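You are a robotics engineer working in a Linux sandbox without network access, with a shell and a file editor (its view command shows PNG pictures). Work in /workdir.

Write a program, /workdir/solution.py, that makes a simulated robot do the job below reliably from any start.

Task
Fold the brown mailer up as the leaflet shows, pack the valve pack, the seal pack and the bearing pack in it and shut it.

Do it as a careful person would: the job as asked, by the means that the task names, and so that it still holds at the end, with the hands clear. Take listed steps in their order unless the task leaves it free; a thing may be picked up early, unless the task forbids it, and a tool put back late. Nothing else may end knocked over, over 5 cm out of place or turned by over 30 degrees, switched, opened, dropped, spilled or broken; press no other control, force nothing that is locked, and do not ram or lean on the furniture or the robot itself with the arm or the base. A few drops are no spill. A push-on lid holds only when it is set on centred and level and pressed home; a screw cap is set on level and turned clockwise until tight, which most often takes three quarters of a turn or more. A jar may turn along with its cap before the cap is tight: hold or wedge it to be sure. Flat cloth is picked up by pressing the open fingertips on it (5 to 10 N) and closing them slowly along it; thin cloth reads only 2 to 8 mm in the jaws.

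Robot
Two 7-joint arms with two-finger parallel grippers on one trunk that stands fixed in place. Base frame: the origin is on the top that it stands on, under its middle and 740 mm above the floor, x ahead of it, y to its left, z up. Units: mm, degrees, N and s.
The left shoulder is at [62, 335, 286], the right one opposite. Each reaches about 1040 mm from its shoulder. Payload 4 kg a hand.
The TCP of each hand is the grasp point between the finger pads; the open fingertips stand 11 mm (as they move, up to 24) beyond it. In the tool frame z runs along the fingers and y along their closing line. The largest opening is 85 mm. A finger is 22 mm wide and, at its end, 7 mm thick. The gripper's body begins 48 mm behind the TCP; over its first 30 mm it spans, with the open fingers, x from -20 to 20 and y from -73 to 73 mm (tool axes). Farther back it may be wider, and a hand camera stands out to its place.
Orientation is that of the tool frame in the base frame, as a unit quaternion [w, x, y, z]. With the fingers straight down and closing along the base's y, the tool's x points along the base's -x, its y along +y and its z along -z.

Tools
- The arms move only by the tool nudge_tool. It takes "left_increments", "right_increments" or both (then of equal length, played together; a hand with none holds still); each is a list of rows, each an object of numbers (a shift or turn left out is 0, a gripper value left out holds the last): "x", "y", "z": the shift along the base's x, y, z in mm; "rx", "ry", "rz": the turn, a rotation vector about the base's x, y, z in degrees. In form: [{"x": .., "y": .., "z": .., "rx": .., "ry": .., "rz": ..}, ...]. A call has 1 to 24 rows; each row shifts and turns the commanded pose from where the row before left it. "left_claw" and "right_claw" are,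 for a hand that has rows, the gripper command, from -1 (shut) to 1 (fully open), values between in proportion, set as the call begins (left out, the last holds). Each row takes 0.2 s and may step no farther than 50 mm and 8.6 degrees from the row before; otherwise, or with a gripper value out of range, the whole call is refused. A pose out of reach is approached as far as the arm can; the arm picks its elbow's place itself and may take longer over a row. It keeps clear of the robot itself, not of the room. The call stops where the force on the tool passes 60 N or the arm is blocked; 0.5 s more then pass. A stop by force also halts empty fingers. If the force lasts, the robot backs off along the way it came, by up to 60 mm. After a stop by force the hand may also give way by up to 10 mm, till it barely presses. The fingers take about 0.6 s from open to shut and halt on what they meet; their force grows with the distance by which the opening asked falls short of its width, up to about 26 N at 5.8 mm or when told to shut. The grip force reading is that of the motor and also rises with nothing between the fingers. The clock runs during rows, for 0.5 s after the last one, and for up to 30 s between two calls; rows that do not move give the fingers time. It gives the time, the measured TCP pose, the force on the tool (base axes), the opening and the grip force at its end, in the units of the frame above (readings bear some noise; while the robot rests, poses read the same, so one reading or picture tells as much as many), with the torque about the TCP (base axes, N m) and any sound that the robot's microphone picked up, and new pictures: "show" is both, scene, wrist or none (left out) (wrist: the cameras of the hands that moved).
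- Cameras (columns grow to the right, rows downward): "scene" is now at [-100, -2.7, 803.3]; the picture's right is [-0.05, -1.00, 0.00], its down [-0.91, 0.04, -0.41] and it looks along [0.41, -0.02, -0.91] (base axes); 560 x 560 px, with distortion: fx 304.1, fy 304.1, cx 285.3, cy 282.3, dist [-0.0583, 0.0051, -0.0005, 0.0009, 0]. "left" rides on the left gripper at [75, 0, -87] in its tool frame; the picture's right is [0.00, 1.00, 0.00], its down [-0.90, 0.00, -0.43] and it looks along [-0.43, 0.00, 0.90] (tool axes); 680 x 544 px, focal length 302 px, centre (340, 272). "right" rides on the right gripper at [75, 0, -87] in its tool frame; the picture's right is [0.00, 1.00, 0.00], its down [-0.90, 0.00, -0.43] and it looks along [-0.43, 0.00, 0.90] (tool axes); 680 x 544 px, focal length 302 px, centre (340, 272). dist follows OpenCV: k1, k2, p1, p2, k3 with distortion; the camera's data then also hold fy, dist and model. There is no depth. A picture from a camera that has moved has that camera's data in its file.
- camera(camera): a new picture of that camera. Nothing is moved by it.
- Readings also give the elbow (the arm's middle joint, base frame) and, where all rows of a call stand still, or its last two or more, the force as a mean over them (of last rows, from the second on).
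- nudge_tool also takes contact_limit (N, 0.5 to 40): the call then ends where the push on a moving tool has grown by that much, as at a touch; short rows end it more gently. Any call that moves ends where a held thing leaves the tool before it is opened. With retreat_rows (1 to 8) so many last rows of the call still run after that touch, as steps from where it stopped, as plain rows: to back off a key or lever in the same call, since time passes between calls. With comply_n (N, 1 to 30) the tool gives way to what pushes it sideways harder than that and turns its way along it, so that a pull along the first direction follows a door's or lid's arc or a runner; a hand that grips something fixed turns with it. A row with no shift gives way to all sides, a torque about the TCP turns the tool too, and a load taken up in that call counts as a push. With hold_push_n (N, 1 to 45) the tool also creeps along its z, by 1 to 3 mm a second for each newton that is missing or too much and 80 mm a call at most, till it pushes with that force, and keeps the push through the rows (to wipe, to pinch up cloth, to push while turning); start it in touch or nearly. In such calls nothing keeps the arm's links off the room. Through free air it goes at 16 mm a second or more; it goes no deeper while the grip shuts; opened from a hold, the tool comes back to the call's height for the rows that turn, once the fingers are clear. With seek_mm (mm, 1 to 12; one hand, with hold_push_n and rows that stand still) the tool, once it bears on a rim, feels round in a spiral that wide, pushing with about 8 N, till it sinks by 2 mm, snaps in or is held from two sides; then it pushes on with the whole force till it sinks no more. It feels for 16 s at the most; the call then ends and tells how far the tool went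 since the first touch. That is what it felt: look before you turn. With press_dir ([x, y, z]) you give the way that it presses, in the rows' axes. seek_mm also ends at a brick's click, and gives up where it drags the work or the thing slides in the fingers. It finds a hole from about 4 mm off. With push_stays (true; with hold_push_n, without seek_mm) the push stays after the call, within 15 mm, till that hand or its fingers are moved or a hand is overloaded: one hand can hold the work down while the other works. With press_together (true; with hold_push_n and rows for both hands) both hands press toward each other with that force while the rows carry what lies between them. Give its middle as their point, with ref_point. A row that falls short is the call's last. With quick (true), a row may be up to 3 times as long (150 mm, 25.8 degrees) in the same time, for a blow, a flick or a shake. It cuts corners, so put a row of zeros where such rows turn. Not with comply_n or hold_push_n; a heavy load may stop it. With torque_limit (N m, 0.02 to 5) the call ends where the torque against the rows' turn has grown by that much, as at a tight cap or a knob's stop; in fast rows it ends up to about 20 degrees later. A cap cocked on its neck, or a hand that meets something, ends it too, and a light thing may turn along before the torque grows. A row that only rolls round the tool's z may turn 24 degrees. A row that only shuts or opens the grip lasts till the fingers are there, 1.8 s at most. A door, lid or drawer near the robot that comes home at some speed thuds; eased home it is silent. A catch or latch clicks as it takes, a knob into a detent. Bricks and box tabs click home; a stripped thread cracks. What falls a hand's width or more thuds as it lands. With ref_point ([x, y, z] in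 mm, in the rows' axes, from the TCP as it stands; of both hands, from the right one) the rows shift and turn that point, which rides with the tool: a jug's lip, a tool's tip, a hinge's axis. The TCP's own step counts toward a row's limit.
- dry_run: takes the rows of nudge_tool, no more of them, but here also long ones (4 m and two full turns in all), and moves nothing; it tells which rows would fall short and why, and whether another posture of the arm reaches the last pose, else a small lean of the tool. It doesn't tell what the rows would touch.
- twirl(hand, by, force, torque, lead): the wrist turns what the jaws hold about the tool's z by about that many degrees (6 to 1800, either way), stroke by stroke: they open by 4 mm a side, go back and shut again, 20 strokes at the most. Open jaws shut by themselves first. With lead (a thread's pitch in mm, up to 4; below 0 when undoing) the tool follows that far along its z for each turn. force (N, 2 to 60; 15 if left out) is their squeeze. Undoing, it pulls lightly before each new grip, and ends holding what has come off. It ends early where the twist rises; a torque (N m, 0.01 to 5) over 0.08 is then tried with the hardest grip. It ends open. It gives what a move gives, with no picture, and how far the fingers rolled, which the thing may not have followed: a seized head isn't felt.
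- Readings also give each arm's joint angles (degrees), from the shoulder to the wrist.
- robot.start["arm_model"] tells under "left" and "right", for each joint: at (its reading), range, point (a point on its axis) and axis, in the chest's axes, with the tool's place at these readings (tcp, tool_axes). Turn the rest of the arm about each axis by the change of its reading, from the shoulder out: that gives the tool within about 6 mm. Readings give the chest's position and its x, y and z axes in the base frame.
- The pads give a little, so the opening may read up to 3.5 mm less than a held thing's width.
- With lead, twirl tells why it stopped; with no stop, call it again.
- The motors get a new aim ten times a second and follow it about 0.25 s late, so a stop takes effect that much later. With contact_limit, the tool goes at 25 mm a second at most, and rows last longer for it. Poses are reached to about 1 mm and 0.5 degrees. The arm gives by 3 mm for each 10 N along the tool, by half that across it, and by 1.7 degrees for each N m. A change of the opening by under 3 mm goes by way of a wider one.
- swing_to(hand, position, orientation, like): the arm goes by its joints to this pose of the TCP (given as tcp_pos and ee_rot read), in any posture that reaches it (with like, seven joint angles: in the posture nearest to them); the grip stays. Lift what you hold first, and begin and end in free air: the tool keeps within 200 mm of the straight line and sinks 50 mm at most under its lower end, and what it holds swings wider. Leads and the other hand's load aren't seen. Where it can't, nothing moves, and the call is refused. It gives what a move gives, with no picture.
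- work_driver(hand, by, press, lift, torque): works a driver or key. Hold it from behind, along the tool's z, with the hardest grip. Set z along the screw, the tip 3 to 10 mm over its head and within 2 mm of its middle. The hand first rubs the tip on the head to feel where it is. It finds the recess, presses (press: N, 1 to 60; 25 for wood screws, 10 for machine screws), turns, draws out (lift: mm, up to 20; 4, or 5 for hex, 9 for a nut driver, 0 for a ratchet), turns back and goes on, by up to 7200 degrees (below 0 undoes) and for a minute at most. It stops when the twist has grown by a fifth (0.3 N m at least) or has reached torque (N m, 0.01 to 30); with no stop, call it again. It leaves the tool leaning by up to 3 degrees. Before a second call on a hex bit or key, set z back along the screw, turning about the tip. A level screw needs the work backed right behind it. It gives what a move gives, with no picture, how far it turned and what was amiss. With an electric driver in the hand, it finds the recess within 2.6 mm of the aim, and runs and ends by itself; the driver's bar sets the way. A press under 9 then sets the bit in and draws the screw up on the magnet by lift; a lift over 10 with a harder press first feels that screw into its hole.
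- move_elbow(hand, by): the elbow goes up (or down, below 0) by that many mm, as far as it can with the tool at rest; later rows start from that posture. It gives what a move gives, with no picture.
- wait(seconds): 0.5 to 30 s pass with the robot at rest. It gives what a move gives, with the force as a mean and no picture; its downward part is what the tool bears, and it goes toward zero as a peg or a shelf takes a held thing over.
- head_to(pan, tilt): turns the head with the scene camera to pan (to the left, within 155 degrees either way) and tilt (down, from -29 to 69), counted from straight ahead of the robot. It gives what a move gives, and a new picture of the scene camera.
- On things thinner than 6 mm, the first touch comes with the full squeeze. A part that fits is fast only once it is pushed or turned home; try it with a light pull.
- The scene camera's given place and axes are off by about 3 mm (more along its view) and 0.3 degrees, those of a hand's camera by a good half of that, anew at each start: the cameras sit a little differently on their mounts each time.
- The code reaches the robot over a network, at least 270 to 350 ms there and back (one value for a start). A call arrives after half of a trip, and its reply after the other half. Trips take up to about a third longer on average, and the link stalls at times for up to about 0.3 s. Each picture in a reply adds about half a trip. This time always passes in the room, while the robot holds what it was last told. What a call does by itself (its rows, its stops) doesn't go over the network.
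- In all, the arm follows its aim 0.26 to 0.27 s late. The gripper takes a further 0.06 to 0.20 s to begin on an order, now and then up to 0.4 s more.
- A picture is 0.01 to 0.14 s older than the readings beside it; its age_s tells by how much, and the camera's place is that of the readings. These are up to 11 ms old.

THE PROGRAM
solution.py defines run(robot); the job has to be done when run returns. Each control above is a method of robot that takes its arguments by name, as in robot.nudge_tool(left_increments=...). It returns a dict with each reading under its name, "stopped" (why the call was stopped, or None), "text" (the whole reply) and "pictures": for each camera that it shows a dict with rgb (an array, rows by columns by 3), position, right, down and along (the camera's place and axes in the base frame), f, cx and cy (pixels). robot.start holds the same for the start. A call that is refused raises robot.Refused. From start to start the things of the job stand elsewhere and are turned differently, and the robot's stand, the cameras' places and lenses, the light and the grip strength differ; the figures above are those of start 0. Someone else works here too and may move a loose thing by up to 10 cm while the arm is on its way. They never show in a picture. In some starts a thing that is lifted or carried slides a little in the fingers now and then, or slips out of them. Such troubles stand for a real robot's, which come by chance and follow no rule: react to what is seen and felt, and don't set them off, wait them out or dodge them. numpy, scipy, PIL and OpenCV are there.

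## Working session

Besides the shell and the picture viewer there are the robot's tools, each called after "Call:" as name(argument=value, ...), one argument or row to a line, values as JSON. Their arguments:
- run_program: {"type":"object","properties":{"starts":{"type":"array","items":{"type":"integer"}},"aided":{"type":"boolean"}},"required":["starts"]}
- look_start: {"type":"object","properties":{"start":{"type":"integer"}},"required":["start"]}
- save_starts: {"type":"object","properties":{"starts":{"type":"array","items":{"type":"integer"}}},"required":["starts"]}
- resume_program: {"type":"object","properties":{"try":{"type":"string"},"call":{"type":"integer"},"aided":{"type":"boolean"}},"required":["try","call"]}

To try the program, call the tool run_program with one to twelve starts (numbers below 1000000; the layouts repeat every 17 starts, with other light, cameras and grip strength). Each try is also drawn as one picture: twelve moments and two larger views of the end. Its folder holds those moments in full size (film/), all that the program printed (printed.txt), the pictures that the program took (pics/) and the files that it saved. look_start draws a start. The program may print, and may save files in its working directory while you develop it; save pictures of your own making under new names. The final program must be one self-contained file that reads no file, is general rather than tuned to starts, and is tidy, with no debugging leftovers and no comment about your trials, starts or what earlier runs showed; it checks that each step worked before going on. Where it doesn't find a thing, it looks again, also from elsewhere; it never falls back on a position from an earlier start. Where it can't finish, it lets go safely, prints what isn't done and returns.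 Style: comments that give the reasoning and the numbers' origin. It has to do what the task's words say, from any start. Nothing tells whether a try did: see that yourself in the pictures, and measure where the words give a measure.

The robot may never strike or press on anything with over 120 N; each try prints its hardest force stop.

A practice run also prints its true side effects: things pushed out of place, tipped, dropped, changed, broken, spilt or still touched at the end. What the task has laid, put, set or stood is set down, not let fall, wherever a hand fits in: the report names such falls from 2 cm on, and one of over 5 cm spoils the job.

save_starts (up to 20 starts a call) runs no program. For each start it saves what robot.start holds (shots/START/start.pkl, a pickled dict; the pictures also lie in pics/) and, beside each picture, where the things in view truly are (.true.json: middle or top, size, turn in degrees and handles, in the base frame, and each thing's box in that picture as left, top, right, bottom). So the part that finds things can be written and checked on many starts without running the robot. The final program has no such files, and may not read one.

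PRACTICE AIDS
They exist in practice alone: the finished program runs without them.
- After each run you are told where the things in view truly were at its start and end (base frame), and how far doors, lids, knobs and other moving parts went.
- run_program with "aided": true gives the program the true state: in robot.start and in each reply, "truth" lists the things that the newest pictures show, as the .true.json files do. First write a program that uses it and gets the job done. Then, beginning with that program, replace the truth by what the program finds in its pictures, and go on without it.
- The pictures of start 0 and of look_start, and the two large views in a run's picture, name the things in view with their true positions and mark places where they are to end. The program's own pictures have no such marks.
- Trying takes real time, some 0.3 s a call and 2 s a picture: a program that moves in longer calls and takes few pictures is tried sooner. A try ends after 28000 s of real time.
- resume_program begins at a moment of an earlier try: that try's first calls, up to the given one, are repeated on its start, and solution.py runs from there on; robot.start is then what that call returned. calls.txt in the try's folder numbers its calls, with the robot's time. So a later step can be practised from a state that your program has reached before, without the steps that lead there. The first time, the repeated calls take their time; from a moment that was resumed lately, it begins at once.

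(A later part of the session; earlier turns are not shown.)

```bash
cd /workdir; cat dev/plans.py
```

```text
# ------------------------------------------------------------------- plans
# Each way of doing a step is a Plan: hand poses in the mailer frame. A step
# offers many, with different leans and rolls of the hand, so that one of them
# suits an arm wherever the mailer lies.
# A way of holding also has the jaws' opening at each pose, the force to press
# with, and the folds that it brings about.

Plan = collections.namedtuple("Plan", "poses opening cost push jaws newtons folds", defaults=(0, 0, None, (), 0, {}))

CAMERAS = (-V, V, U, -U)
GRIP_JAWS = 30.0
# The shut fingers end 22 by 15 mm; 6 mm farther up they are 26 mm thick.
FINGERTIP = np.array([(x, s * y, z) for y, z in ((7.5, 0), (13, -6)) for x in (-PAD_X, PAD_X) for s in (1, -1)])


def lean(out=0, back=0, camera=-V):
    """Tool axes of a hand that points down, its body leaning toward +u (out) and +v (back)."""
    return turn(U, -back) @ turn(V, out) @ frame(-W, camera)


def put(point, axes, part=END):
    """The TCP pose that puts a part of the tool on a point."""
    return np.asarray(point, float) - axes @ part, axes


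def standing(point, axes):
    """The shut fingers with their lowest corner at the point's height."""
    return put(np.asarray(point, float) - (FINGERTIP @ axes.T)[:, 2].min() * W, axes)


def against(box, panel, flat, axes):
    """The shut hand laid on a panel's outer face, its tip at that point of the blank or as near as it gets."""
    normal = -box.panel(panel)[0][:, 2]
    pose = put(box.on(panel, (*flat, 0)) + (FINGERTIP @ axes.T @ -normal).max() * normal, axes)
    face = box.on(panel, PANEL_POINTS[panel]) + HINGE_W * normal
    return shifted(pose, hand_overlap(pose, 0, face, normal) * normal)


def fingers_first(pose, box, panel, within=38):
    """Whether the fingertips, and not the hand's body, bear on the panel."""
    axes, shift = box.panel(panel)
    return (shift - pose[0] - pose[1] @ END) @ axes[:, 2] < within


def backed_off(pose, cloud, way, margin, opening=0):
    """The pose shifted along a way till it is clear of the cloud."""
    while hand_gap(pose, opening, cloud) < margin:
        pose = shifted(pose, 8 * way)
    return pose


def clears(poses, opening, clouds, margin=3.0):
    return all(hand_gap(p, opening, c) > margin for p, c in zip(poses, clouds))


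def above_table(poses, opening, least=7.0):
    return all(hand_corners(p, opening)[:, 2].min() > least for p in poses)


BITE, BITE_N = 8.0, 16.0
PRISED = (0, 2.5, 6, 11, 18, 26, 35, 45, 56, 67, 79, 91, 103, 115)


def prising(box, panel, edge, push, axes):
    """A flat panel prised up by its 3 mm edge to 115 degrees, from where it springs back to about 58.

    The second pose is on the table before the edge. The finger is then aimed a bite
    into it (the arm gives, up to 1.8 N a mm across the tool and 3.3 along it), so
    that friction carries the edge along its arc. A fresh crease resists with
    about 3 N at the edge, which takes a bite of at least 11 N."""
    corners = FINGERTIP[:4] @ axes.T
    lead = corners @ (push - 3 * W)
    part = END + FINGERTIP[:4][lead > lead.max() - 0.5].mean(0)
    edge = np.array([*edge, 0.0])
    poses = [put(edge + ahead * push + up * W, axes, part) for ahead, up in ((-7, 13), (-6, -1.2))]
    for angle in PRISED:
        point = box.folded(bent(panel, angle)).on(panel, edge + BITE * (1 - angle / 250) * push)
        poses.append(put(point - np.interp(angle, (0, 18), (1.2, 0.5)) * W, axes, part))
    return poses + [shifted(poses[-1], 30 * W - 22 * push)]


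def holds(states, places):
    """Ways to press the card on the table that stay clear of its raised parts in all these states."""
    cloud = np.vstack([state.points() for state in states])
    cloud = cloud[cloud[:, 2] > 6]
    plans = []
    for place, (out, back), camera in itertools.product(
            places, [(0, 0), (12, 0), (-12, 0), (0, 12), (0, -12), (22, 0), (-22, 0), (0, 22), (0, -22), (0, -36)], CAMERAS):
        pose = standing((*place, CARD), lean(out, back, camera))
        poses = [shifted(pose, 12 * W), shifted(pose, W)]
        if clears(poses, 0, [cloud] * 2, 2):
            cost = np.hypot(*np.subtract(place, places[0])) / 50 + np.hypot(out, back) / 6
            plans.append(Plan(poses, 0, cost, jaws=(0, 0), newtons=34))
    return plans


def side_folds(s, outer, roll):
    """Of the two creases beside the wall's top, the one next to the inner wall gives first."""
    return {("outer", s): outer, ("top", s): max(roll - 100, 0) * 9 / 8, ("inner", s): min(roll, 100) - max(roll - 100, 0) / 8}


# The four panels with a free edge that are short enough to be prised up:
# (way to the edge, its distance from the floor's middle, places along it).
# The places avoid the front wall's thumb notch and the inner walls' tabs.
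ENDS = {"front": (-V, FRONT_V, (30, -30, 65, -65)), "tuck": (V, TUCK_V, (0, 35, -35, 60, -60)),
        ("inner", 1): (U, INNER_U, (0,)), ("inner", -1): (-U, INNER_U, (0,))}


def bent(panel, angle):
    return side_folds(panel[1], 0, angle) if panel[0] == "inner" else {panel: angle}


def prisings(box, panel):
    """An end panel prised up, the narrow side of the fingers to its edge."""
    way, far, places = ENDS[panel]
    along = np.cross(way, W)
    plans = []
    for at, tilt, camera in itertools.product(places, (0, 15, -15, 28, -28), (way, -way)):
        axes = turn(way, tilt) @ frame(-W, camera)
        poses = prising(box, panel, (far * way + at * along)[:2], -way, axes)
        plans.append(Plan(poses, 0, abs(at) / 20 + abs(tilt) / 6, -way))
    return plans


def grips(states, panel, tilts=(0, 15, -15, 30, -30), jaws=GRIP_JAWS):
    """An end panel held between the pads, 33 mm deep, through these states; the first pose is the approach."""
    way, far, places = ENDS[panel]
    along = np.cross(way, W)
    clouds = [state.points(without=[panel]) for state in states]
    plans = []
    for at, tilt, camera in itertools.product(places, tilts, (along, -along)):
        grip = put((far - 33) * way + at * along + HINGE_W * W, turn(W, tilt) @ frame(-way, camera))
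        poses = [state.carry(panel, grip) for state in states]
        if clears(poses, 0, clouds) and above_table(poses[:1], jaws, 3):
            poses = [states[0].local(state.place(pose)) for state, pose in zip(states, poses)]
            plans.append(Plan([drawn(poses[0], 50), *poses], jaws, abs(at) / 20 + abs(tilt) / 6))
    return plans


def wall_pushes(box):
    """The front wall pushed from outside to 141 degrees, from where it springs back to about 80."""
    states = [box.folded({"front": a}) for a in (box.folds["front"], *range(63, 142, 13), 115, 92, 76)]
    plans = []
    for u, out, back, camera in itertools.product((35, -35, 70, -70), (0, 14, -14, 28, -28), (-10, -24), CAMERAS):
        poses = [against(state, "front", (u, -FLOOR_V - 47), lean(out, back, camera)) for state in states]
        if above_table(poses, 0) and fingers_first(poses[0], states[0], "front"):
            poses = [shifted(poses[0], -20 * V), *poses, shifted(poses[-1], -25 * V)]
            plans.append(Plan(poses, 0, abs(out) / 6 + abs(u) / 25 + 2 * abs(camera[0])))
    return plans


def sweeps(box, flap, angles, places, leans):
    """A flap swept round by the shut fingers. Leans are (out, back) at the start and at the end, and their cost."""
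    s = flap[1]
    states = [box.folded({flap: a}) for a in angles]
    clouds = [state.points(without=[flap]) for state in states]
    plans = []
    for (first, last, cost), camera in itertools.product(leans, CAMERAS):
        poses = []
        for state, place, cloud, share in zip(states, places, clouds, np.clip(np.maximum.accumulate(angles) / 110, 0, 1)):
            out, back = np.add(first, share * np.subtract(last, first))
            poses.append(against(state, flap, place, lean(s * out, back, camera)))
            if hand_gap(poses[-1], 0, cloud) < 1 or not fingers_first(poses[-1], state, flap):
                break
        else:
            if above_table(poses, 0):
                plans.append(Plan(poses, 0, cost))
    return plans


def ear_sweeps(box, name, s):
    """An ear swept to 150 degrees, from where it springs back to about 80.

    The finger starts at the ear's end, clear of the lid's wing, and ends low
    down, where it has little leverage on the wall. One that leans across the
    ear hooks over its top edge, and so starts higher."""
    k = 1 if name == "back ear" else -1
    angles = np.array([min(box.folds[name, s], 0) - 7, *range(10, 151, 20), 120, 90, 66])
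    plans = []
    for first, last in [(0, 0), (-12, -12), (-24, -24), (-30, -30), (-24, -14), (12, 12), (12 * k, 0), (0, -14)]:
        places = np.column_stack([s * (WALL_U + np.interp(angles, (0, 20, 60), (61, 56, 46))),
                                  k * (FLOOR_V + np.interp(angles, (20, 110), (46 if first * k < -20 else 37, 24)))])
        leans = [((out, first), (late, last), abs(out - 15) / 10 + abs(first - last) / 8 + abs(last) / 8)
                 for out, late in [(0, 0), (12, 12), (24, 12), (36, 24)]]
        plans += sweeps(box, (name, s), angles, places, leans)
    # A wing that is brushed stays bent and is in the way later; the back wall that bears it rises a little in the sweep.
    wing = np.vstack([box.folded({"back": box.folds["back"] + more}).on(("wing", s), PANEL_POINTS["wing", s]) for more in (-3, 5)])
    return [plan._replace(cost=plan.cost + max(12 - min(hand_gap(pose, 0, wing) for pose in plan.poses), 0)) for plan in plans]


def wing_sweeps(box, s):
    """A wing of the upright lid swept to 152 degrees; held there, it springs back to nearly a right angle."""
    angles = np.array([box.folds["wing", s] - 16, *range(12, 153, 20), 120, 90, 66])
    leans = [((out, first), (late, last), abs(out - 15) / 10 + abs(first - last) / 12)
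             for out, late in [(0, 0), (15, 15), (30, 30), (15, 30), (30, 15)]
             for first, last in [(0, -20), (0, -35), (-12, -25), (-12, -40), (12, -20)]]
    return sweeps(box, ("wing", s), angles, [(s * (LID_U + 41), BACK_V + 90)] * len(angles), leans)


def ear_holds(box, s):
    """Both long walls drawn upright and the box held down, by two fingertips on the top edges of this side's ears.

    The ears stand 5 mm too high for the roll while the walls lean out, and
    friction locks them there. They are also carried inward, so that the press
    falls inside the floor's edge and the box cannot tip."""
    goal = {"front": 93, "back": 93, ("front ear", s): 106, ("back ear", s): 106}
    plans = []
    for out, camera in itertools.product((0, -10, 10), (U, -U)):
        poses, jaws = [], []
        for share, press in ((0, -13), (0, 5), (0.35, 5), (0.7, 5), (0.95, 5)):
            state = box.folded({n: box.folds[n] + share * (a - box.folds[n]) for n, a in goal.items()})
            front, back = (state.on((n, s), (s * 151, k * 120, HINGE_W)) for n, k in (("front ear", -1), ("back ear", 1)))
            jaws.append(min(back[1] - front[1] - PAD_T, 85))
            tips = (front + back) / 2 + (abs(front - back)[2] / 2 - press) * W + 3 * s * U
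            poses.append(put(tips, lean(s * out, 0, camera), reach(jaws[-1]) * W))
        if clears(poses[:1], jaws[0], [box.points(without=[("front ear", s), ("back ear", s)])], 0):
            plans.append(Plan(poses, jaws[0], abs(out) / 6, jaws=jaws, newtons=11, folds=goal))
    return plans


ROLL_JAWS = (44.0, 30.0, 18.0, 9.3)
# Shares of the way at which an inner wall is bent in, and then half the angle between it and the outer wall.
BENDING, CLOSING = (0, 0.25, 0.5, 0.7, 0.87), (45, 38, 32, 27, 24, 22)


def rolls(box, s):
    """An inner wall rolled over: the upper finger bends it in, then the jaws slide down over both walls and close.

    While it bends the wall, the finger keeps to one spot, 35 mm from the crease, and follows the
    way that the two creases take by themselves; sliding, it would drag the box along.
    The hand ends leaning along the wall, so that the edge of its palm can press the wall's top."""
    outer, roll = box.folds["outer", s], box.folds["top", s] + box.folds["inner", s]
    way = [(outer - 8, roll - 12), *((outer + share * (90 - outer), roll + share ** 1.8 * (92 - roll)) for share in BENDING)]
    lid = box.points(without=[n for n in PANELS if n not in ("lid", "tuck", ("wing", s))])
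    wide, plans = ROLL_JAWS[0], []
    for first, last in itertools.product((-8, -16, -28), (-36, -40)):
        def astride(jaws, half, back):
            """Both fingertips on the V of the upright outer wall and the inner wall."""
            leg = (jaws / 2 - 3.15 - HINGE_W * cos(half)) / sin(half) if half else 50
            top = np.array([s * (FLOOR_U - 3.15 * cos(half)), 0, 65.2 + 3.15 * sin(half)])
            point = top + (leg * cos(half) - HINGE_W * sin(half)) * lean(s * half)[:, 2]
            return put(point - (8 + 0.8 * (back - first)) * V, turn(V, s * half) @ lean(0, back, -V), reach(jaws) * W)

        axes, poses = astride(wide, CLOSING[0], first)[1], []
        tip = np.array([(x, -np.sign(s * axes[0, 1]) * (wide / 2 + y), reach(wide)) for x in (-PAD_X, PAD_X) for y in (0, PAD_T)])
        for state in (box.folded(side_folds(s, *folds)) for folds in way):
            normal = state.panel(("inner", s))[0][:, 2]
            depth = tip @ axes.T @ normal
            point = state.on(("inner", s), (s * (TOP_U + 35), -8, 0)) - (depth.max() - depth.mean()) * normal
            poses.append(put(point, axes, tip.mean(0)))
        poses += [astride(wide, half, back) for half, back in zip(CLOSING, np.linspace(first, last, len(CLOSING)))]
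        poses += [astride(jaws, np.degrees(np.arcsin(max(jaws / 2 - 4.65, 0) / 46)).round(1), last) for jaws in ROLL_JAWS[1:]]
        if clears(poses, wide, [lid] * len(poses)) and above_table(poses, wide, 4):
            plans.append(Plan(poses, wide, abs(first + 8) / 6 + abs(last + 36) / 3))
    return plans


def tuck_holds(box):
    """The upright lid held by its tuck flap and pressed down, so that the box stays put."""
    return [Plan([*plan.poses, plan.poses[-1]], GRIP_JAWS, plan.cost, jaws=(GRIP_JAWS, GRIP_JAWS, 0), newtons=12)
            for plan in grips([box], "tuck")]


RIM_W, RIM_JAWS = 66.7, 62.0


def rim_holds():
    """The box pressed down by two fingertips on the outer edge of a side wall's top.

    From a lean of 26 degrees on, the block on the hand's back is out of the lid's way."""
    plans = []
    for s, v, out in itertools.product((1, -1), (14, -10), (26, 31)):
        pose = put((s * 103.5, v, RIM_W + 7 * sin(out)), lean(s * out, 0, s * U), (-PAD_X, 0, reach(RIM_JAWS)))
        plans.append(Plan([shifted(pose, 14 * W), shifted(pose, W)], RIM_JAWS, abs(out - 30) / 2 - v / 10, jaws=(RIM_JAWS,) * 2, newtons=32))
    return plans


def lid_down(box):
    """How far the lid is down from upright; the back wall's own lean counts too."""
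    return box.folds["back"] + box.folds["lid"] - 90


def with_lid(box, down):
    return box.folded({"lid": down + 90 - box.folds["back"]})


def lid_pushes(box, down, rest):
    """The lid pushed so far down by the shut fingers on its outside, and let up again to where it will rest."""
    angles = (lid_down(box) - 12, *np.linspace(lid_down(box), down, 9), (down + rest) / 2, rest - 12)
    plans = []
    for u, out, back, camera in itertools.product((0, 35, -35), (0, 14, -14), (0, 12), CAMERAS):
        poses = [against(with_lid(box, a), "lid", (u, LID_V - 24), lean(out, back * (1 - a / 45), camera)) for a in angles]
        if fingers_first(poses[1], box, "lid"):
            plans.append(Plan(poses, 0, abs(u) / 20 + abs(out) / 4))
    return plans


SHUT_JAWS, TUCK_TOUCH = 52.0, 37.0


def shuttings(box):
    """The half-shut lid with its corner between the open fingers: one presses the lid, the other bends the tuck flap in.

    The flap has to be past 103 degrees to get behind the front wall; the arm's give costs some 12
    more. It swings clear of that wall up to a lid angle of 60. Then the hand rocks back over the lid's finger."""
    lid, tuck = lid_down(box), box.folds["tuck"]
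    way = [(lid - 8, tuck - 5), *zip(np.linspace(min(lid + 3, 58), np.clip(lid + 8, 53, 60), 6), np.linspace(tuck + 6, 120, 6)),
           (63, 120), (70, 120)]
    half, tips = SHUT_JAWS / 2, reach(SHUT_JAWS)
    plans = []
    for u, out, most, camera in itertools.product((0, 30, -30), (0, 12, -12), (10, -2), (U, -U)):
        poses = []
        for lid, tuck in way:
            state = with_lid(box, lid).folded({"tuck": tuck})
            back = 90 - lid - np.degrees(np.arcsin(TUCK_TOUCH * sin(tuck) / SHUT_JAWS))
            axes = turn(U, -min(back, most)) @ lean(out, 0, camera)
            side = np.sign(axes[1, 1])
            ends = np.array([(x, -side * (half + y), tips) for x in (-PAD_X, PAD_X) for y in (0, PAD_T)])
            normal = state.panel("tuck")[0][:, 2]
            depth = ends @ axes.T @ normal
            point = state.on("tuck", (u, LID_V + TUCK_TOUCH, 0)) - (depth.max() - depth[::2].mean()) * normal
            poses.append(put(point, axes, ends[::2].mean(0)))
        for lid, from_corner, back in ((72, 48, -6), (76, 38, 6), (81, 34, 8), (86, 34, 6), (90, 34, 3), (93, 34, 2)):
            point = with_lid(box, lid).on("lid", (u, LID_V - from_corner, -PAD_X * sin(abs(out))))
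            poses.append(put(point, turn(U, -back) @ lean(out, 0, camera), (0, side * half, tips)))
        cost = abs(u) / 12 + abs(out) / 2 + (10 - most) / 6
        plans.append(Plan([shifted(poses[0], 15 * W), *poses], SHUT_JAWS, cost))
    return plans


# ------------------------------------------------------------------- steps
# A Step: the ways of doing it, the ways of holding the mailer meanwhile, and
# the folds that it should leave. A crease that was bent to some angle springs
# back by 0.45 of it and 3 degrees more, and by 8 less after 10 s there.

CREEP = 10
Step = collections.namedtuple("Step", "plans holds folds")


def side_holds(s, states):
    return holds(states, [(-45 * s, -10), (0, -10), (-70 * s, -10), (-45 * s, 20)])


def prising_up(box, panel):
    if panel == "front":
        holding = holds([box.folded({"front": 100})], [(u, v) for v in (35, 52) for u in (30, -30, 70, -70)])
    else:
        holding = side_holds(panel[1], [box.folded(side_folds(panel[1], 90, 135))])
    return Step(prisings(box, panel), holding, bent(panel, 58 if panel == "front" else 48))


# Straight stretches of the flat blank's edge on the +u side, each with the way to push it.
EDGES = [((215, 61.7), -V), ((215, -61.7), V), ((WING_U, 210), -U), ((92.5, 283), -U), ((167.3, -96), -U), ((124, -126), V)]


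def swung(box, pivot, angle):
    """The mailer turned about one of its points."""
    about = box.to_base((*pivot, 0))
    return box.moved(*(about + turn(W, angle) @ (box.origin - about))[:2], box.yaw + angle)


def swinging(box, pivot, angle):
    """The flat blank turned about a finger that presses it lightly, by another that pushes its edge."""
    states = [swung(box, pivot, a) for a in np.linspace(0, angle, 1 + abs(angle) // 5)]
    plans = []
    for (edge, push), s, tilt, side in itertools.product(EDGES, (1, -1), (0, 18, -18), (1, -1)):
        edge, push = np.array([s * edge[0], edge[1], 0]), push * (s, 1, 1)
        if np.cross(edge - (*pivot, 0), push)[2] * np.sign(angle) > 130:
            pose = standing(edge - PAD_X * push - 1.5 * W, turn(push, tilt) @ frame(-W, side * push))
            poses = [box.local(state.place(pose)) for state in states]
            clear = states[-1].place(shifted(pose, 15 * W - 8 * push))
            plans.append(Plan([shifted(pose, 15 * W - 8 * push), shifted(pose, -8 * push), *poses, box.local(clear)], 0, abs(tilt) / 6))
    return Step(plans, [hold._replace(newtons=10) for hold in holds([box], [pivot])], {})


MIDDLE = np.array([0, 70.0, 0])


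def towed(box, goal, bow=(0, 0), long_way=False):
    """States on the way to the goal's place: the blank turns about its middle, which follows a bow."""
    spin = wrap(goal.yaw - box.yaw)
    start = np.array([*box.to_base(MIDDLE)[:2], box.yaw])
    way = np.array([*(goal.to_base(MIDDLE)[:2] - start[:2]), spin - 360 * np.sign(spin) * long_way])
    count = max(1, (np.hypot(*way[:2]) + 2 * np.hypot(*bow)) / 25, abs(way[2]) / 5)
    places = [start + t * way + 4 * t * (1 - t) * np.array([*bow, 0]) for t in np.linspace(0, 1, int(np.ceil(count)) + 1)]
    return [box.moved(*((x, y) - turn(W, yaw)[:2] @ MIDDLE), yaw) for x, y, yaw in places]


# The front wall in hand is carried at 80 degrees. Before it is let go it is bent
# to 112 anew, so that it rests at about 58 for the next finger to get behind it.
CARRIED, LEFT_OFF, CARRY_JAWS = 80, (88, 96, 104, 112, 96, 80, 68), 72.0
TIP_UP, TIP_OVER = range(10, 101, 10), (107, 114, 121, 128, 135, 141)
TIP_BACK = (130, 120, 105, 90, 76, 62, 48, 36, 24, 12, 0)


def front_grips(box, states=()):
    """Grips on the front wall: the approach, the carrying pose, the poses of letting go, then those for these states."""
    carried = [box.folded({"front": a}) for a in (CARRIED, *LEFT_OFF)]
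    return [plan._replace(opening=CARRY_JAWS) for plan in grips([*carried, *states], "front")]


def tipping_states(box):
    """The floor tipped over the lid and laid back with the back wall standing.

    The front wall is opened out meanwhile, so that the hand that holds it need hardly turn."""
    angles = [(a, a) for a in (*TIP_UP, *TIP_OVER)] + [(a, max(a, 76)) for a in TIP_BACK]
    return [box.folded({"floor": a, "back": back, "front": CARRIED - 0.84 * a}) for a, back in angles]


def tipping(box):
    """The back wall carries too much card to be prised up, so the floor is bent up from it instead."""
    states = tipping_states(box)
    holding = holds(states[len(TIP_UP) - 3:len(TIP_UP)], [(u, v) for v in (115, 150) for u in (45, -45, 80, -80)])
    return Step(front_grips(box, states), [hold._replace(newtons=20) for hold in holding], {"back": 69})


def overfolding(box):
    holding = holds([box.folded({"front": 141})], [(u, v) for v in (15, 30) for u in (45, -45, 75, -75)])
    return Step(wall_pushes(box), holding, {"front": 80})


def ear_folding(box, ear):
    """The sweep also pushes the ear's wall a little farther up."""
    wall = PANELS[ear][0]
    holding = side_holds(ear[1], [box.folded({ear: a}) for a in (120, 150)])
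    return Step(ear_sweeps(box, *ear), holding, {ear: 78, wall: max(box.folds[wall], min(box.folds[wall] + 4, 76))})


ROLL_LEFT = 18


def outer_lifting(box, s):
    """The outer wall lifted by the inner one, which hangs on it.

    Wide jaws take in an inner wall that is up to 18 degrees flatter than the grip, and so the hand stays off the table."""
    outer = box.folds["outer", s]
    roll = max(box.folds["top", s] + box.folds["inner", s], 58 - outer)
    states = [box.folded(side_folds(s, max(a, outer), np.interp(a, (45, 96), (roll, ROLL_LEFT)))) for a in (*range(0, 97, 8), 80, 65, 50)]
    holding = side_holds(s, [box.folded(side_folds(s, 90, 135))])
    return Step(grips(states, ("inner", s), jaws=52.0), holding, side_folds(s, 47, 46))


UPRIGHT = {"front": 90, "back": 90}


def rolling(box, s):
    """The first side that is rolled locks both long walls upright; till then the other hand keeps them so."""
    if not box.rolled():
        holding = ear_holds(box, -s)
    else:
        holding = side_holds(s, [box.folded(side_folds(s, 90, a)) for a in (90, 135)])
    locked = UPRIGHT | {ear: 90 for ear in EARS if ear[1] == s} | side_folds(s, 90, 180)
    return Step(rolls(box.folded({"back": 92}), s), holding, locked)


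def wing_folding(box, s):
    return Step(wing_sweeps(box, s), tuck_holds(box), {("wing", s): 86})


def tuck_folding(box):
    """The hand that bends the tuck flap draws the lid back meanwhile, to have room to turn."""
    tucks, lids = (*range(10, 111, 10), 90, 70, 55), (*np.linspace(-2, -22, 11), -18, -14, -10)
    states = [box.folded({"tuck": max(tuck, box.folds["tuck"]), "lid": lid}) for tuck, lid in zip(tucks, lids)]
    return Step(grips([box, *states], "tuck", (0, 20, -20, 40, -40, 55, -55)), rim_holds(), {"tuck": 55, "lid": -5})


def lid_lowering(box, down=82, rest=45):
    """At 82 degrees the wings are in and the tuck flap is just over the front wall."""
    return Step(lid_pushes(box, down, rest), rim_holds(), {"lid": with_lid(box, rest).folds["lid"]})


def shutting(box):
    return Step(shuttings(box), rim_holds(), {"lid": with_lid(box, 91).folds["lid"], "tuck": 88})


def rehearsal():
    """The steps that are done at the work place, each with the mailer as it should be before it."""
    box = Mailer(0, 0, 0, {"front": 58, "back": 69})
    for step, *part in [(overfolding,), *((ear_folding, ear) for ear in EARS),
                        (prising_up, ("inner", 1)), (outer_lifting, 1), (prising_up, ("inner", -1)), (outer_lifting, -1),
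                        (rolling, 1), (rolling, -1), (wing_folding, 1), (wing_folding, -1), (tuck_folding,), (lid_lowering,), (shutting,)]:
        step = step(box, *part)
        yield box, step
        box = box.folded(step.folds)


# ------------------------------------------------------- moving the packs
# Pack frame: origin under its middle, x along it, z up.

# Place along the box and the hand's lean there. The knuckles are wider than the
# room beside the side walls, so the outer two packs are set down on their inner
# edge; the narrowest goes between them last.
BERTHS = {"valve pack": (-58, 20), "seal pack": (57, -20), "bearing pack": (-1, 0)}


def berth(box, name, width):
    """The pose of a pack as it touches the box's floor."""
    u, tilt = BERTHS[name]
    edge = np.sign(tilt) * width / 2 * U
    return box.place((edge - turn(V, tilt) @ edge + (u, -3, CARD), turn(V, tilt) @ turn(W, 90)))


def stowed(pack, box):
    """Whether a pack lies in the box, clear of where the wings and the tuck flap go down."""
    u, v, _ = box.from_base(pack.corners()).T
    return abs(u).max() < 90 and -54 < v.min() and v.max() < 70


def grasps(pack):
    """Ways to grip a pack across its width, or lengthwise if it is short, as poses in its own frame."""
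    length, width, height = pack.size
    plans = []
    for (across, spin), tilt, camera in itertools.product(((width, 0), (length, 90)), (0, 15, -15, 30, -30, 45, -45), (U, -U)):
        axes = turn(W, spin) @ turn(V, tilt) @ frame(-W, camera)
        pose = put((0, 0, max(height - 11, 1 + PAD_X * sin(abs(tilt)))), axes, reach(across) * W)
        if across < 65:
            plans.append(Plan([pose], min(across + 26, 85), abs(tilt) / 3 + spin / 30, jaws=(across,)))
    return plans


def within(outer, pose):
    """A pose that is given in the frame of another, in the base frame."""
    return outer[0] + outer[1] @ pose[0], outer[1] @ pose[1]
```

```bash
cd /workdir; sed -n 1,326p dev/see.py; cat dev/q29.py; cat dev/q27.py
```

```text
# ------------------------------------------------------------------ seeing

CAMERA_NAMES = ("scene", *HANDS)
ROUND = np.array([unit(p) for p in itertools.product((-1, 0, 1), repeat=3) if any(p)])


def disc(radius):
    return cv2.getStructuringElement(cv2.MORPH_ELLIPSE, (2 * radius + 1,) * 2)


def opened(mask, radius):
    return cv2.morphologyEx(mask.astype(np.uint8), cv2.MORPH_OPEN, disc(radius))


def grown(mask, radius):
    return cv2.dilate(mask.astype(np.uint8), disc(radius)) > 0


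def robot_parts(rig, camera):
    """The robot as convex sets of points, a little too big, without the parts behind this camera."""
    links = [((-50, 0, 0), (15, 0, 90), 62), ((0, 0, 100), (-160, 0, 750), 33)]
    parts = []
    for hand in HANDS:
        joints = rig.joint_places(hand)
        chain = [joints[0] * (1, 1, 0), *joints[1:]]
        links += list(zip(chain, chain[1:], (62, 72, 68, 66, 56, 54)))[:4 if hand == camera else 6]
        corners = hand_corners(rig.pose(hand), float(round(rig.width(hand))), 2.5).reshape(-1, 8, 3)
        parts += [corners[0], *corners[7 if hand == camera else 1:]]
    return parts + [np.vstack([a + r * ROUND, b + r * ROUND]) for a, b, r in links]


class View:
    """A picture without lens distortion, and what its pixels show by their colour."""

    def __init__(self, camera, picture, parts, load, mount, level):
        self.camera, self.rgb = camera, picture["rgb"]
        self.focal = np.array([picture["f"], picture.get("fy", picture["f"])])
        self.centre = np.array([picture["cx"], picture["cy"]]) - 0.5
        self.given = np.array(picture["position"], float), np.column_stack([picture[k] for k in ("right", "down", "along")])
        self.remount(mount)
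        if "dist" in picture:
            lens = np.vstack([np.column_stack([np.diag(self.focal), self.centre]), W])
            self.rgb = cv2.undistort(self.rgb, lens, np.array(picture["dist"], float))
        red, green, blue = np.moveaxis(cv2.GaussianBlur(self.rgb.astype(np.float32), (0, 0), 0.8), -1, 0)
        # Shares of the whole light stay the same in the arms' shadows. In warmth the
        # card reads 0.15 to 0.28, by the camera's cast (level), and white 0.2 less.
        self.light = red + green + blue + 20
        self.warm, self.green, self.blue = ((3 * c + 20 - self.light) / self.light for c in (red, green, blue))
        self.yellow = (self.blue < -0.34) & (self.green > 0.11) & (red > green)
        self.table = (self.green > 0.075) & (green > red + 3) & (green > blue + 3) & ~self.yellow
        self.robot, self.load = self.covered(parts), load
        self.classify(level)

    def classify(self, level):
        # In deep shade the card is lit by the green table and loses warmth, and under 70 no colour can be told.
        self.level, self.tan = level, self.warm - level + np.interp(self.light, (130, 300), (0.16, 0.1))
        self.card = (self.tan > 0) & ~self.yellow
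        # The table tints the robot a little, so only strong colours count as seen past it.
        past = (self.card | self.yellow | self.table & (self.green > 0.11) | (self.blue > 0.25)) & (self.light > 150)
        self.hidden = grown(opened(self.robot & ~past, 1), 3) | (self.light < 70) & ~self.card

    def remount(self, mount):
        """Correct the camera's given place by a shift (mm) and a turn (degrees) in its own axes."""
        place, axes = self.given
        self.place, self.axes = place + axes @ mount[:3], axes @ Rotation.from_rotvec(mount[3:], degrees=True).as_matrix()

    def local(self, points):
        return (points - self.place) @ self.axes

    def project(self, points):
        local = self.local(points)
        return local[..., :2] / np.maximum(local[..., 2:], 8) * self.focal + self.centre

    def drawn(self, polygons):
        mask = np.zeros(self.rgb.shape[:2], np.uint8)
        for polygon in polygons:
            cv2.fillPoly(mask, [(np.clip(polygon, -8000, 8000) * 8).round().astype(np.int32)], 1, shift=3)
        return mask

    def covered(self, bodies):
        """The pixels that convex sets of points cover."""
        return self.drawn([cv2.convexHull(self.project(p).astype(np.float32)) for p in bodies if (self.local(p)[:, 2] > 15).any()]) > 0

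    def sample(self, image, pixels, outside=0):
        pixels = pixels.astype(np.float32)
        return cv2.remap(image.astype(np.float32), pixels[..., 0], pixels[..., 1], cv2.INTER_LINEAR, borderValue=outside)

    def silhouette(self, box):
        return self.drawn([self.project(face) for face in box.faces()])

    def agreement(self, box):
        """How much card, and how much else, shows inside the mailer's outline, in square mm."""
        inside = (self.silhouette(box) > 0) & ~self.hidden
        # Packs may show in the hand, and in the box once that stands.
        packs = self.load + [box.to_base(CORNERS * (92, 56, 11) + 14 * W)] * (box.rolled() == 2)
        scale = max(np.linalg.norm(box.origin - self.place), 250) / self.focal[0]
        return np.array([np.count_nonzero(inside & self.card), np.count_nonzero(inside & ~self.card & ~self.covered(packs))]) * scale ** 2

    def edges(self, box, mm):
        """Where the card's edge shows within so many mm of the mailer's outline.

        For each point of the outline that it is found at: the point, its
        panel, the way that moves it outward in the picture, and how far out
        the edge lies (mm)."""
        points, along, normal, panel = box.rims()
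        local = self.local(points)
        scale = np.maximum(local[:, 2], 1) / self.focal[0]
        across = (self.project(points + along) - self.project(points)) @ [[0, -1], [1, 0]]
        across /= np.linalg.norm(across, axis=1, keepdims=True) + 1e-9
        points, normal, panel, local, scale = (np.concatenate([a, a]) for a in (points, normal, panel, local, scale))
        across = np.concatenate([across, -across])
        way = np.column_stack([across, -(across * local[:, :2]).sum(1) / np.maximum(local[:, 2], 1)]) @ self.axes.T
        points = points + HINGE_W * normal * np.sign((normal * way).sum(1, keepdims=True))
        pixels = self.project(points)
        covered = self.sample(self.silhouette(box), pixels[:, None] + across[:, None] * [[-3], [2.2], [4], [7]], 1) > 0.3
        keep = covered[:, 0] & ~covered[:, 1:].any(1) & (local[:, 2] > 50)
        points, panel, way, scale, pixels, across = (a[keep] for a in (points, panel, way, scale, pixels, across))
        if not keep.any():
            return points, panel, way, scale, scale
        steps = np.arange(-44, 45)
        line = pixels[:, None] + across[:, None] * steps[:, None]
        tan, hidden = self.sample(self.tan, line), self.sample(self.hidden, line, 1)
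        inner, outer = (sum(np.roll(tan, s * k, 1) for k in (2, 3)) / 2 for s in (1, -1))
        found = ((inner > 0) & (outer < -0.02) & (inner - outer > 0.08)
                 & (sum(np.roll(hidden, k, 1) for k in (-3, 0, 3)) < 0.1)
                 & (abs(steps) <= np.clip(mm / scale, 2, 40)[:, None]))
        rise = np.roll(tan, 1, 1) - np.roll(tan, -1, 1)
        found &= (rise >= np.roll(rise, 1, 1)) & (rise >= np.roll(rise, -1, 1))
        best = np.argmin(np.where(found, abs(steps), 99), 1)
        # Blur mixes the colours in proportion, so the card's share summed across the edge places it within a pixel.
        near = np.take_along_axis(self.sample(self.warm * self.light, line), np.clip(best[:, None] + np.arange(-3, 4), 0, 88), 1)
        share = np.clip((near - near[:, -1:]) / np.maximum(near[:, :1] - near[:, -1:], 1), 0, 1)
        out = (steps[best] + share.sum(1) - 3.5) * scale
        return tuple(a[found.any(1)] for a in (points, panel, way, out, scale))


# How far off the cameras' given places and axes are (mm, degrees), as the robot's maker states.
MOUNT_SPREAD = np.array([(2.5, 2.5, 4, 0.25, 0.25, 0.25)] + [(1.4, 1.4, 2, 0.14, 0.14, 0.14)] * 2).ravel()


def agreement(views, box):
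    return sum(view.agreement(box) for view in views) @ (1, -1)


def climbed(views, box, steps):
    """The place near the mailer's where its outline takes in most card."""
    best = agreement(views, box)
    for step in steps:
        for _ in range(6):
            moves = [box.moved(*(np.array([box.x, box.y, box.yaw]) + s * step * way)) for way in (U, V, W / 3) for s in (1, -1)]
            scores = [agreement(views, move) for move in moves]
            if max(scores) <= best:
                break
            best, box = max(scores), moves[np.argmax(scores)]
    return box


def sought(views, box):
    """The same on a grid of places up to 120 mm and 36 degrees away."""
    steps = itertools.product(range(-120, 121, 40), range(-120, 121, 40), range(-36, 37, 18))
    return max((box.moved(box.x + x, box.y + y, box.yaw + yaw) for x, y, yaw in steps), key=lambda box: agreement(views, box))


def swept(views, box, name):
    """The fold at which a panel best covers the card in view; where the views cannot tell, the expected one."""
    angles = box.folds[name] + np.arange(-120, 61, 8)
    angles = angles[(angles > -25) & (angles < 135)]
    scores = [agreement(views, box.folded({name: a})) - (25 if name in EARS else 10) * abs(a - box.folds[name]) for a in angles]
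    return box.folded({name: angles[np.argmax(scores)]})


class Eyes:
    """Takes pictures, fits the mailer's outline to them, and learns from that how the cameras sit."""

    def __init__(self, rig):
        self.rig = rig
        self.mounts, self.doubt = np.zeros(18), np.diag(MOUNT_SPREAD ** 2)
        self.levels = dict.fromkeys(CAMERA_NAMES, 0.2)

    def mount(self, camera, mounts):
        return mounts.reshape(3, 6)[CAMERA_NAMES.index(camera)]

    def view(self, camera, picture=None):
        picture = picture or self.rig.picture(camera)
        load = [self.rig.point(hand, END) + 48 * ROUND for hand in self.rig.laden]
        return View(camera, picture, robot_parts(self.rig, camera), load, self.mount(camera, self.mounts), self.levels[camera])

    def learn_colours(self, views, box):
        for camera in CAMERA_NAMES:
            own = [view for view in views if view.camera == camera]
            warmth = np.concatenate([view.warm[(view.silhouette(box) > 0) & ~view.hidden] for view in own])
            if len(warmth) > 2000:
                self.levels[camera] = float(np.median(warmth))
            for view in own:
                view.classify(self.levels[camera])

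    def fit(self, views, guess, loose, far):
        """The mailer that best fits the card's edges, with the cameras' mounts that go with it.

        loose tells for folds by how many degrees they may be off; far does so
        for the place, in mm. Gauss-Newton steps, each on the edges that lie
        nearest to the last outline. An edge counts only about as far off as
        its point is in doubt, and that doubt shrinks from step to step."""
        doubt = block_diag(np.diag(np.array([far, far, far / 2.5, *loose.values()]) ** 2), self.doubt)
        prior = np.linalg.inv(doubt)
        moves = np.array([[name in line_of(panel) for name in loose] for panel in PANELS]).reshape(len(PANELS), -1)
        change, box = np.zeros(len(prior)), guess
        for share in np.geomspace(1.2, 0.07, 9):
            stiffness, pull, fitting = prior.copy(), -prior @ change, 0
            for view in views:
                view.remount(self.mount(view.camera, self.mounts + change[-18:]))
                points, panel, way, out, scale = view.edges(box, 2.5 + 20 * share)
                turning = lambda axis, about: np.radians((np.cross(axis, points - about) * way).sum(1))
                columns = [way[:, 0], way[:, 1], turning(W, box.origin)]
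                columns += [turning(*box.crease(name)) * moves[panel, k] for k, name in enumerate(loose)]
                for camera in CAMERA_NAMES:
                    own = -1.0 * (camera == view.camera)
                    columns += [own * way @ a for a in view.axes.T] + [own * turning(a, view.place) for a in view.axes.T]
                slopes = np.column_stack(columns)
                # An edge is good to half a pixel and the outline to 0.7 mm; neighbours err alike, so count one in five.
                noise = np.hypot(0.7, scale / 2)
                band = np.hypot(2 * noise, share * np.sqrt((slopes @ doubt * slopes).sum(1)))
                weights = 0.2 / noise ** 2 / (1 + (out / band) ** 2) ** 2
                stiffness += slopes.T @ (slopes * weights[:, None])
                pull += slopes.T @ (out * weights)
                fitting += np.count_nonzero(abs(out) < 1.5 * noise)
            change += np.linalg.solve(stiffness, pull)
            box = guess.moved(guess.x + change[0], guess.y + change[1], guess.yaw + change[2]).folded(
                {name: guess.folds[name] + angle for name, angle in zip(loose, change[3:])})
        doubt = np.linalg.inv(stiffness)
        card, other = sum(view.agreement(box) for view in views)
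        return Fit(box, dict(zip(("x", "y", "yaw", *loose), np.sqrt(np.diag(doubt)))), fitting, other / max(card + other, 1),
                   self.mounts + change[-18:], doubt[-18:, -18:])

    def adopt(self, fit):
        """Keep the mounts of a good fit. Fits share their errors, so some doubt always stays."""
        self.mounts, self.doubt = fit.mounts, fit.doubt + np.diag((0.06 * MOUNT_SPREAD) ** 2)


# spread: what is left open of the place and of each fold; edges: how many points
# of the outline lie on an edge; stray: the share of the outline that shows no card.
Fit = collections.namedtuple("Fit", "box spread edges stray mounts doubt")


# ---------------------------------------------------------------- the room
# Maps look straight down on the table, in cells of 4 mm; rows run along x.

CELL = 4.0
MAP_FROM = np.array([-900.0, -1300.0])
MAP = MAP_FROM + CELL * np.moveaxis(np.mgrid[:550, :650], 0, -1)


def mapped(views, what, height=0.0):
    """For each cell, in how many views it shows what(view)."""
    points = np.dstack([MAP, np.full(MAP.shape[:2], height)])
    return sum(view.sample(what(view), view.project(points)) for view in views)


def cells(points):
    """Points of the base frame as (column, row) of the maps."""
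    return ((np.asarray(points)[..., :2] - MAP_FROM) / CELL)[..., ::-1]


def read(image, points):
    """A map's values at points of the base frame."""
    index = np.clip(cells(points).round().astype(int), 0, np.array(image.shape[::-1]) - 1)
    return image[index[..., 1], index[..., 0]]


def painted(polygons):
    mask = np.zeros(MAP.shape[:2], np.uint8)
    for polygon in polygons:
        cv2.fillPoly(mask, [(cells(polygon) * 8).round().astype(np.int32)], 1, shift=3)
    return mask


def blobs(mask, least):
    """The places of the cells of each patch of at least so many square mm, the largest first."""
    _, labels, stats, _ = cv2.connectedComponentsWithStats(mask.astype(np.uint8))
    areas = stats[1:, cv2.CC_STAT_AREA] * CELL ** 2
    return [MAP[labels == k + 1] for k in np.argsort(-areas) if areas[k] >= least]


class Rectangle:
    """The least rectangle round points on the table; its first axis is the long one."""

    def __init__(self, points):
        middle, size, angle = cv2.minAreaRect(np.asarray(points, np.float32))
        self.middle, self.half = np.array(middle), np.sort(size)[::-1] / 2
        self.yaw = angle + 90 * (size[1] > size[0])
        self.axes = turn(W, self.yaw)[:2, :2]

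    def local(self, points):
        return (np.asarray(points)[..., :2] - self.middle) @ self.axes

    def inside(self, points):
        """How far inside the points lie."""
        return (self.half - abs(self.local(points))).min(-1)


def find_blank(views, table):
    """The flat blank's place to a few mm: where its outline takes in most card and least else."""
    votes = mapped(views, lambda view: np.where(view.hidden, 0, 2.0 * view.card - 1), CARD)
    votes = (np.clip(votes, -1, 1) * np.where(table.inside(MAP) > -60, 1, 0)).astype(np.float32)
    best, half = (0, None), 85
    for yaw in range(0, 360, 4):
        box = Mailer(*(MAP_FROM + half * CELL), yaw)
        shape = painted(box.faces())[:2 * half + 1, :2 * half + 1].astype(np.float32)
        _, score, _, (column, row) = cv2.minMaxLoc(cv2.matchTemplate(votes, shape, cv2.TM_CCORR))
        best = max(best, (score / shape.sum(), Mailer(*MAP[row + half, column + half], yaw)), key=lambda item: item[0])
    return best[1] if best[0] > 0.3 else None


def find_table(views):
    """The table is green. So is a shadow on the wall to a camera with that cast, but not half as much."""
    seen = mapped(views, lambda view: ~view.robot)
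    green = mapped(views, lambda view: view.green * ~view.robot) / np.maximum(seen, 0.5)
    table = mapped(views, lambda view: view.table & ~view.robot) > 0.5
    if not (table & (green > 0.11)).any():
        return None
    own, others = np.median(green[table & (green > 0.11)]), np.percentile(green[(seen > 0.5) & (green < 0.11)], 70)
    patches = blobs(opened(table & (green > others + 0.4 * (own - others)), 4), 15000)
    return Rectangle(np.vstack(patches)) if patches else None


# floor maps in the table's frame
exec(open('/workdir/dev/q27.py').read().split("if __name__")[0])
def floor_map(d,h=-740.):
    vs=pano(d); S=pickle.load(open(f'runs/{d}/scene.pkl','rb')); T=S['table']; back=S['room']['back']; a=np.array([back[1],-back[0]])
    g=np.mgrid[-500:1300:5,-1400:1400:5].astype(float)
    P=T['middle']-g[0][...,None]*back+g[1][...,None]*a; P=np.dstack([P,np.full(P.shape[:2],h)])
    f=lambda what: sum(v.sample(what(v),v.project(P))*(v.local(P)[...,2]>50) for v in vs)
    n=f(lambda v:~v.robot)
    im=np.dstack([f(lambda v:(v.rgb[...,k]*~v.robot).astype(np.float32))/np.maximum(n,0.5) for k in range(3)]).clip(0,255).astype(np.uint8).copy()
    for s in (-1,1):
        for m,c in ((0,(255,0,0)),(100,(255,255,0)),(200,(0,255,255))):
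            x=int((1400+s*(T['half'][0]+m))/5); cv2.line(im,(x,300),(x,360),c)
    cv2.putText(im,d[9:]+' L%d'%(int(d[9:])%17)+' %d'%T['half'][0],(5,25),0,0.8,(255,0,255),2)
    return im
if __name__=='__main__':
    sheet([floor_map(d) for d in sys.argv[1:]],4,480,'pics/m.png')
# panoramas of all runs -> table rectangles
exec(open('/workdir/dev/rl.py').read())
import re
def pano(d):
    L,rig=load_run(d); eyes=Eyes(rig); files={}
    for f in sorted(glob.glob(f'runs/{d}/pics/0[0-2]*scene.json')):
        j=json.load(open(f)); files.setdefault(tuple(np.round(j['along'],2)),f[:-5]+'.png')
    views=[]
    for c,n,k,x in L['replies']:
        if n=='head_to' and len(views)<5:
            rig.reply=x; p=x['pictures']['scene']; views.append(eyes.view('scene',p|{'rgb':np.array(Image.open(files[tuple(np.round(p['along'],2))]).convert('RGB'))}))
    return views
if __name__=='__main__':
    ims=[]
    for d in sys.argv[1:]:
        vs=pano(d); n=mapped(vs,lambda v:~v.robot); g=mapped(vs,lambda v:(v.green*~v.robot).astype(np.float32))/np.maximum(n,0.5)
        rgb=np.dstack([mapped(vs,lambda v:(v.rgb[...,k]*~v.robot).astype(np.float32))/np.maximum(n,0.5) for k in range(3)]).clip(0,255).astype(np.uint8)
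        ims+=[rgb,cv2.applyColorMap((g*800).clip(0,255).astype(np.uint8),cv2.COLORMAP_JET)[...,::-1].copy()]
        print(d,np.histogram(g[g>0.05],np.arange(0.05,0.4,0.025))[0]//100)
    sheet(ims,4,380,'pics/m.png')
```

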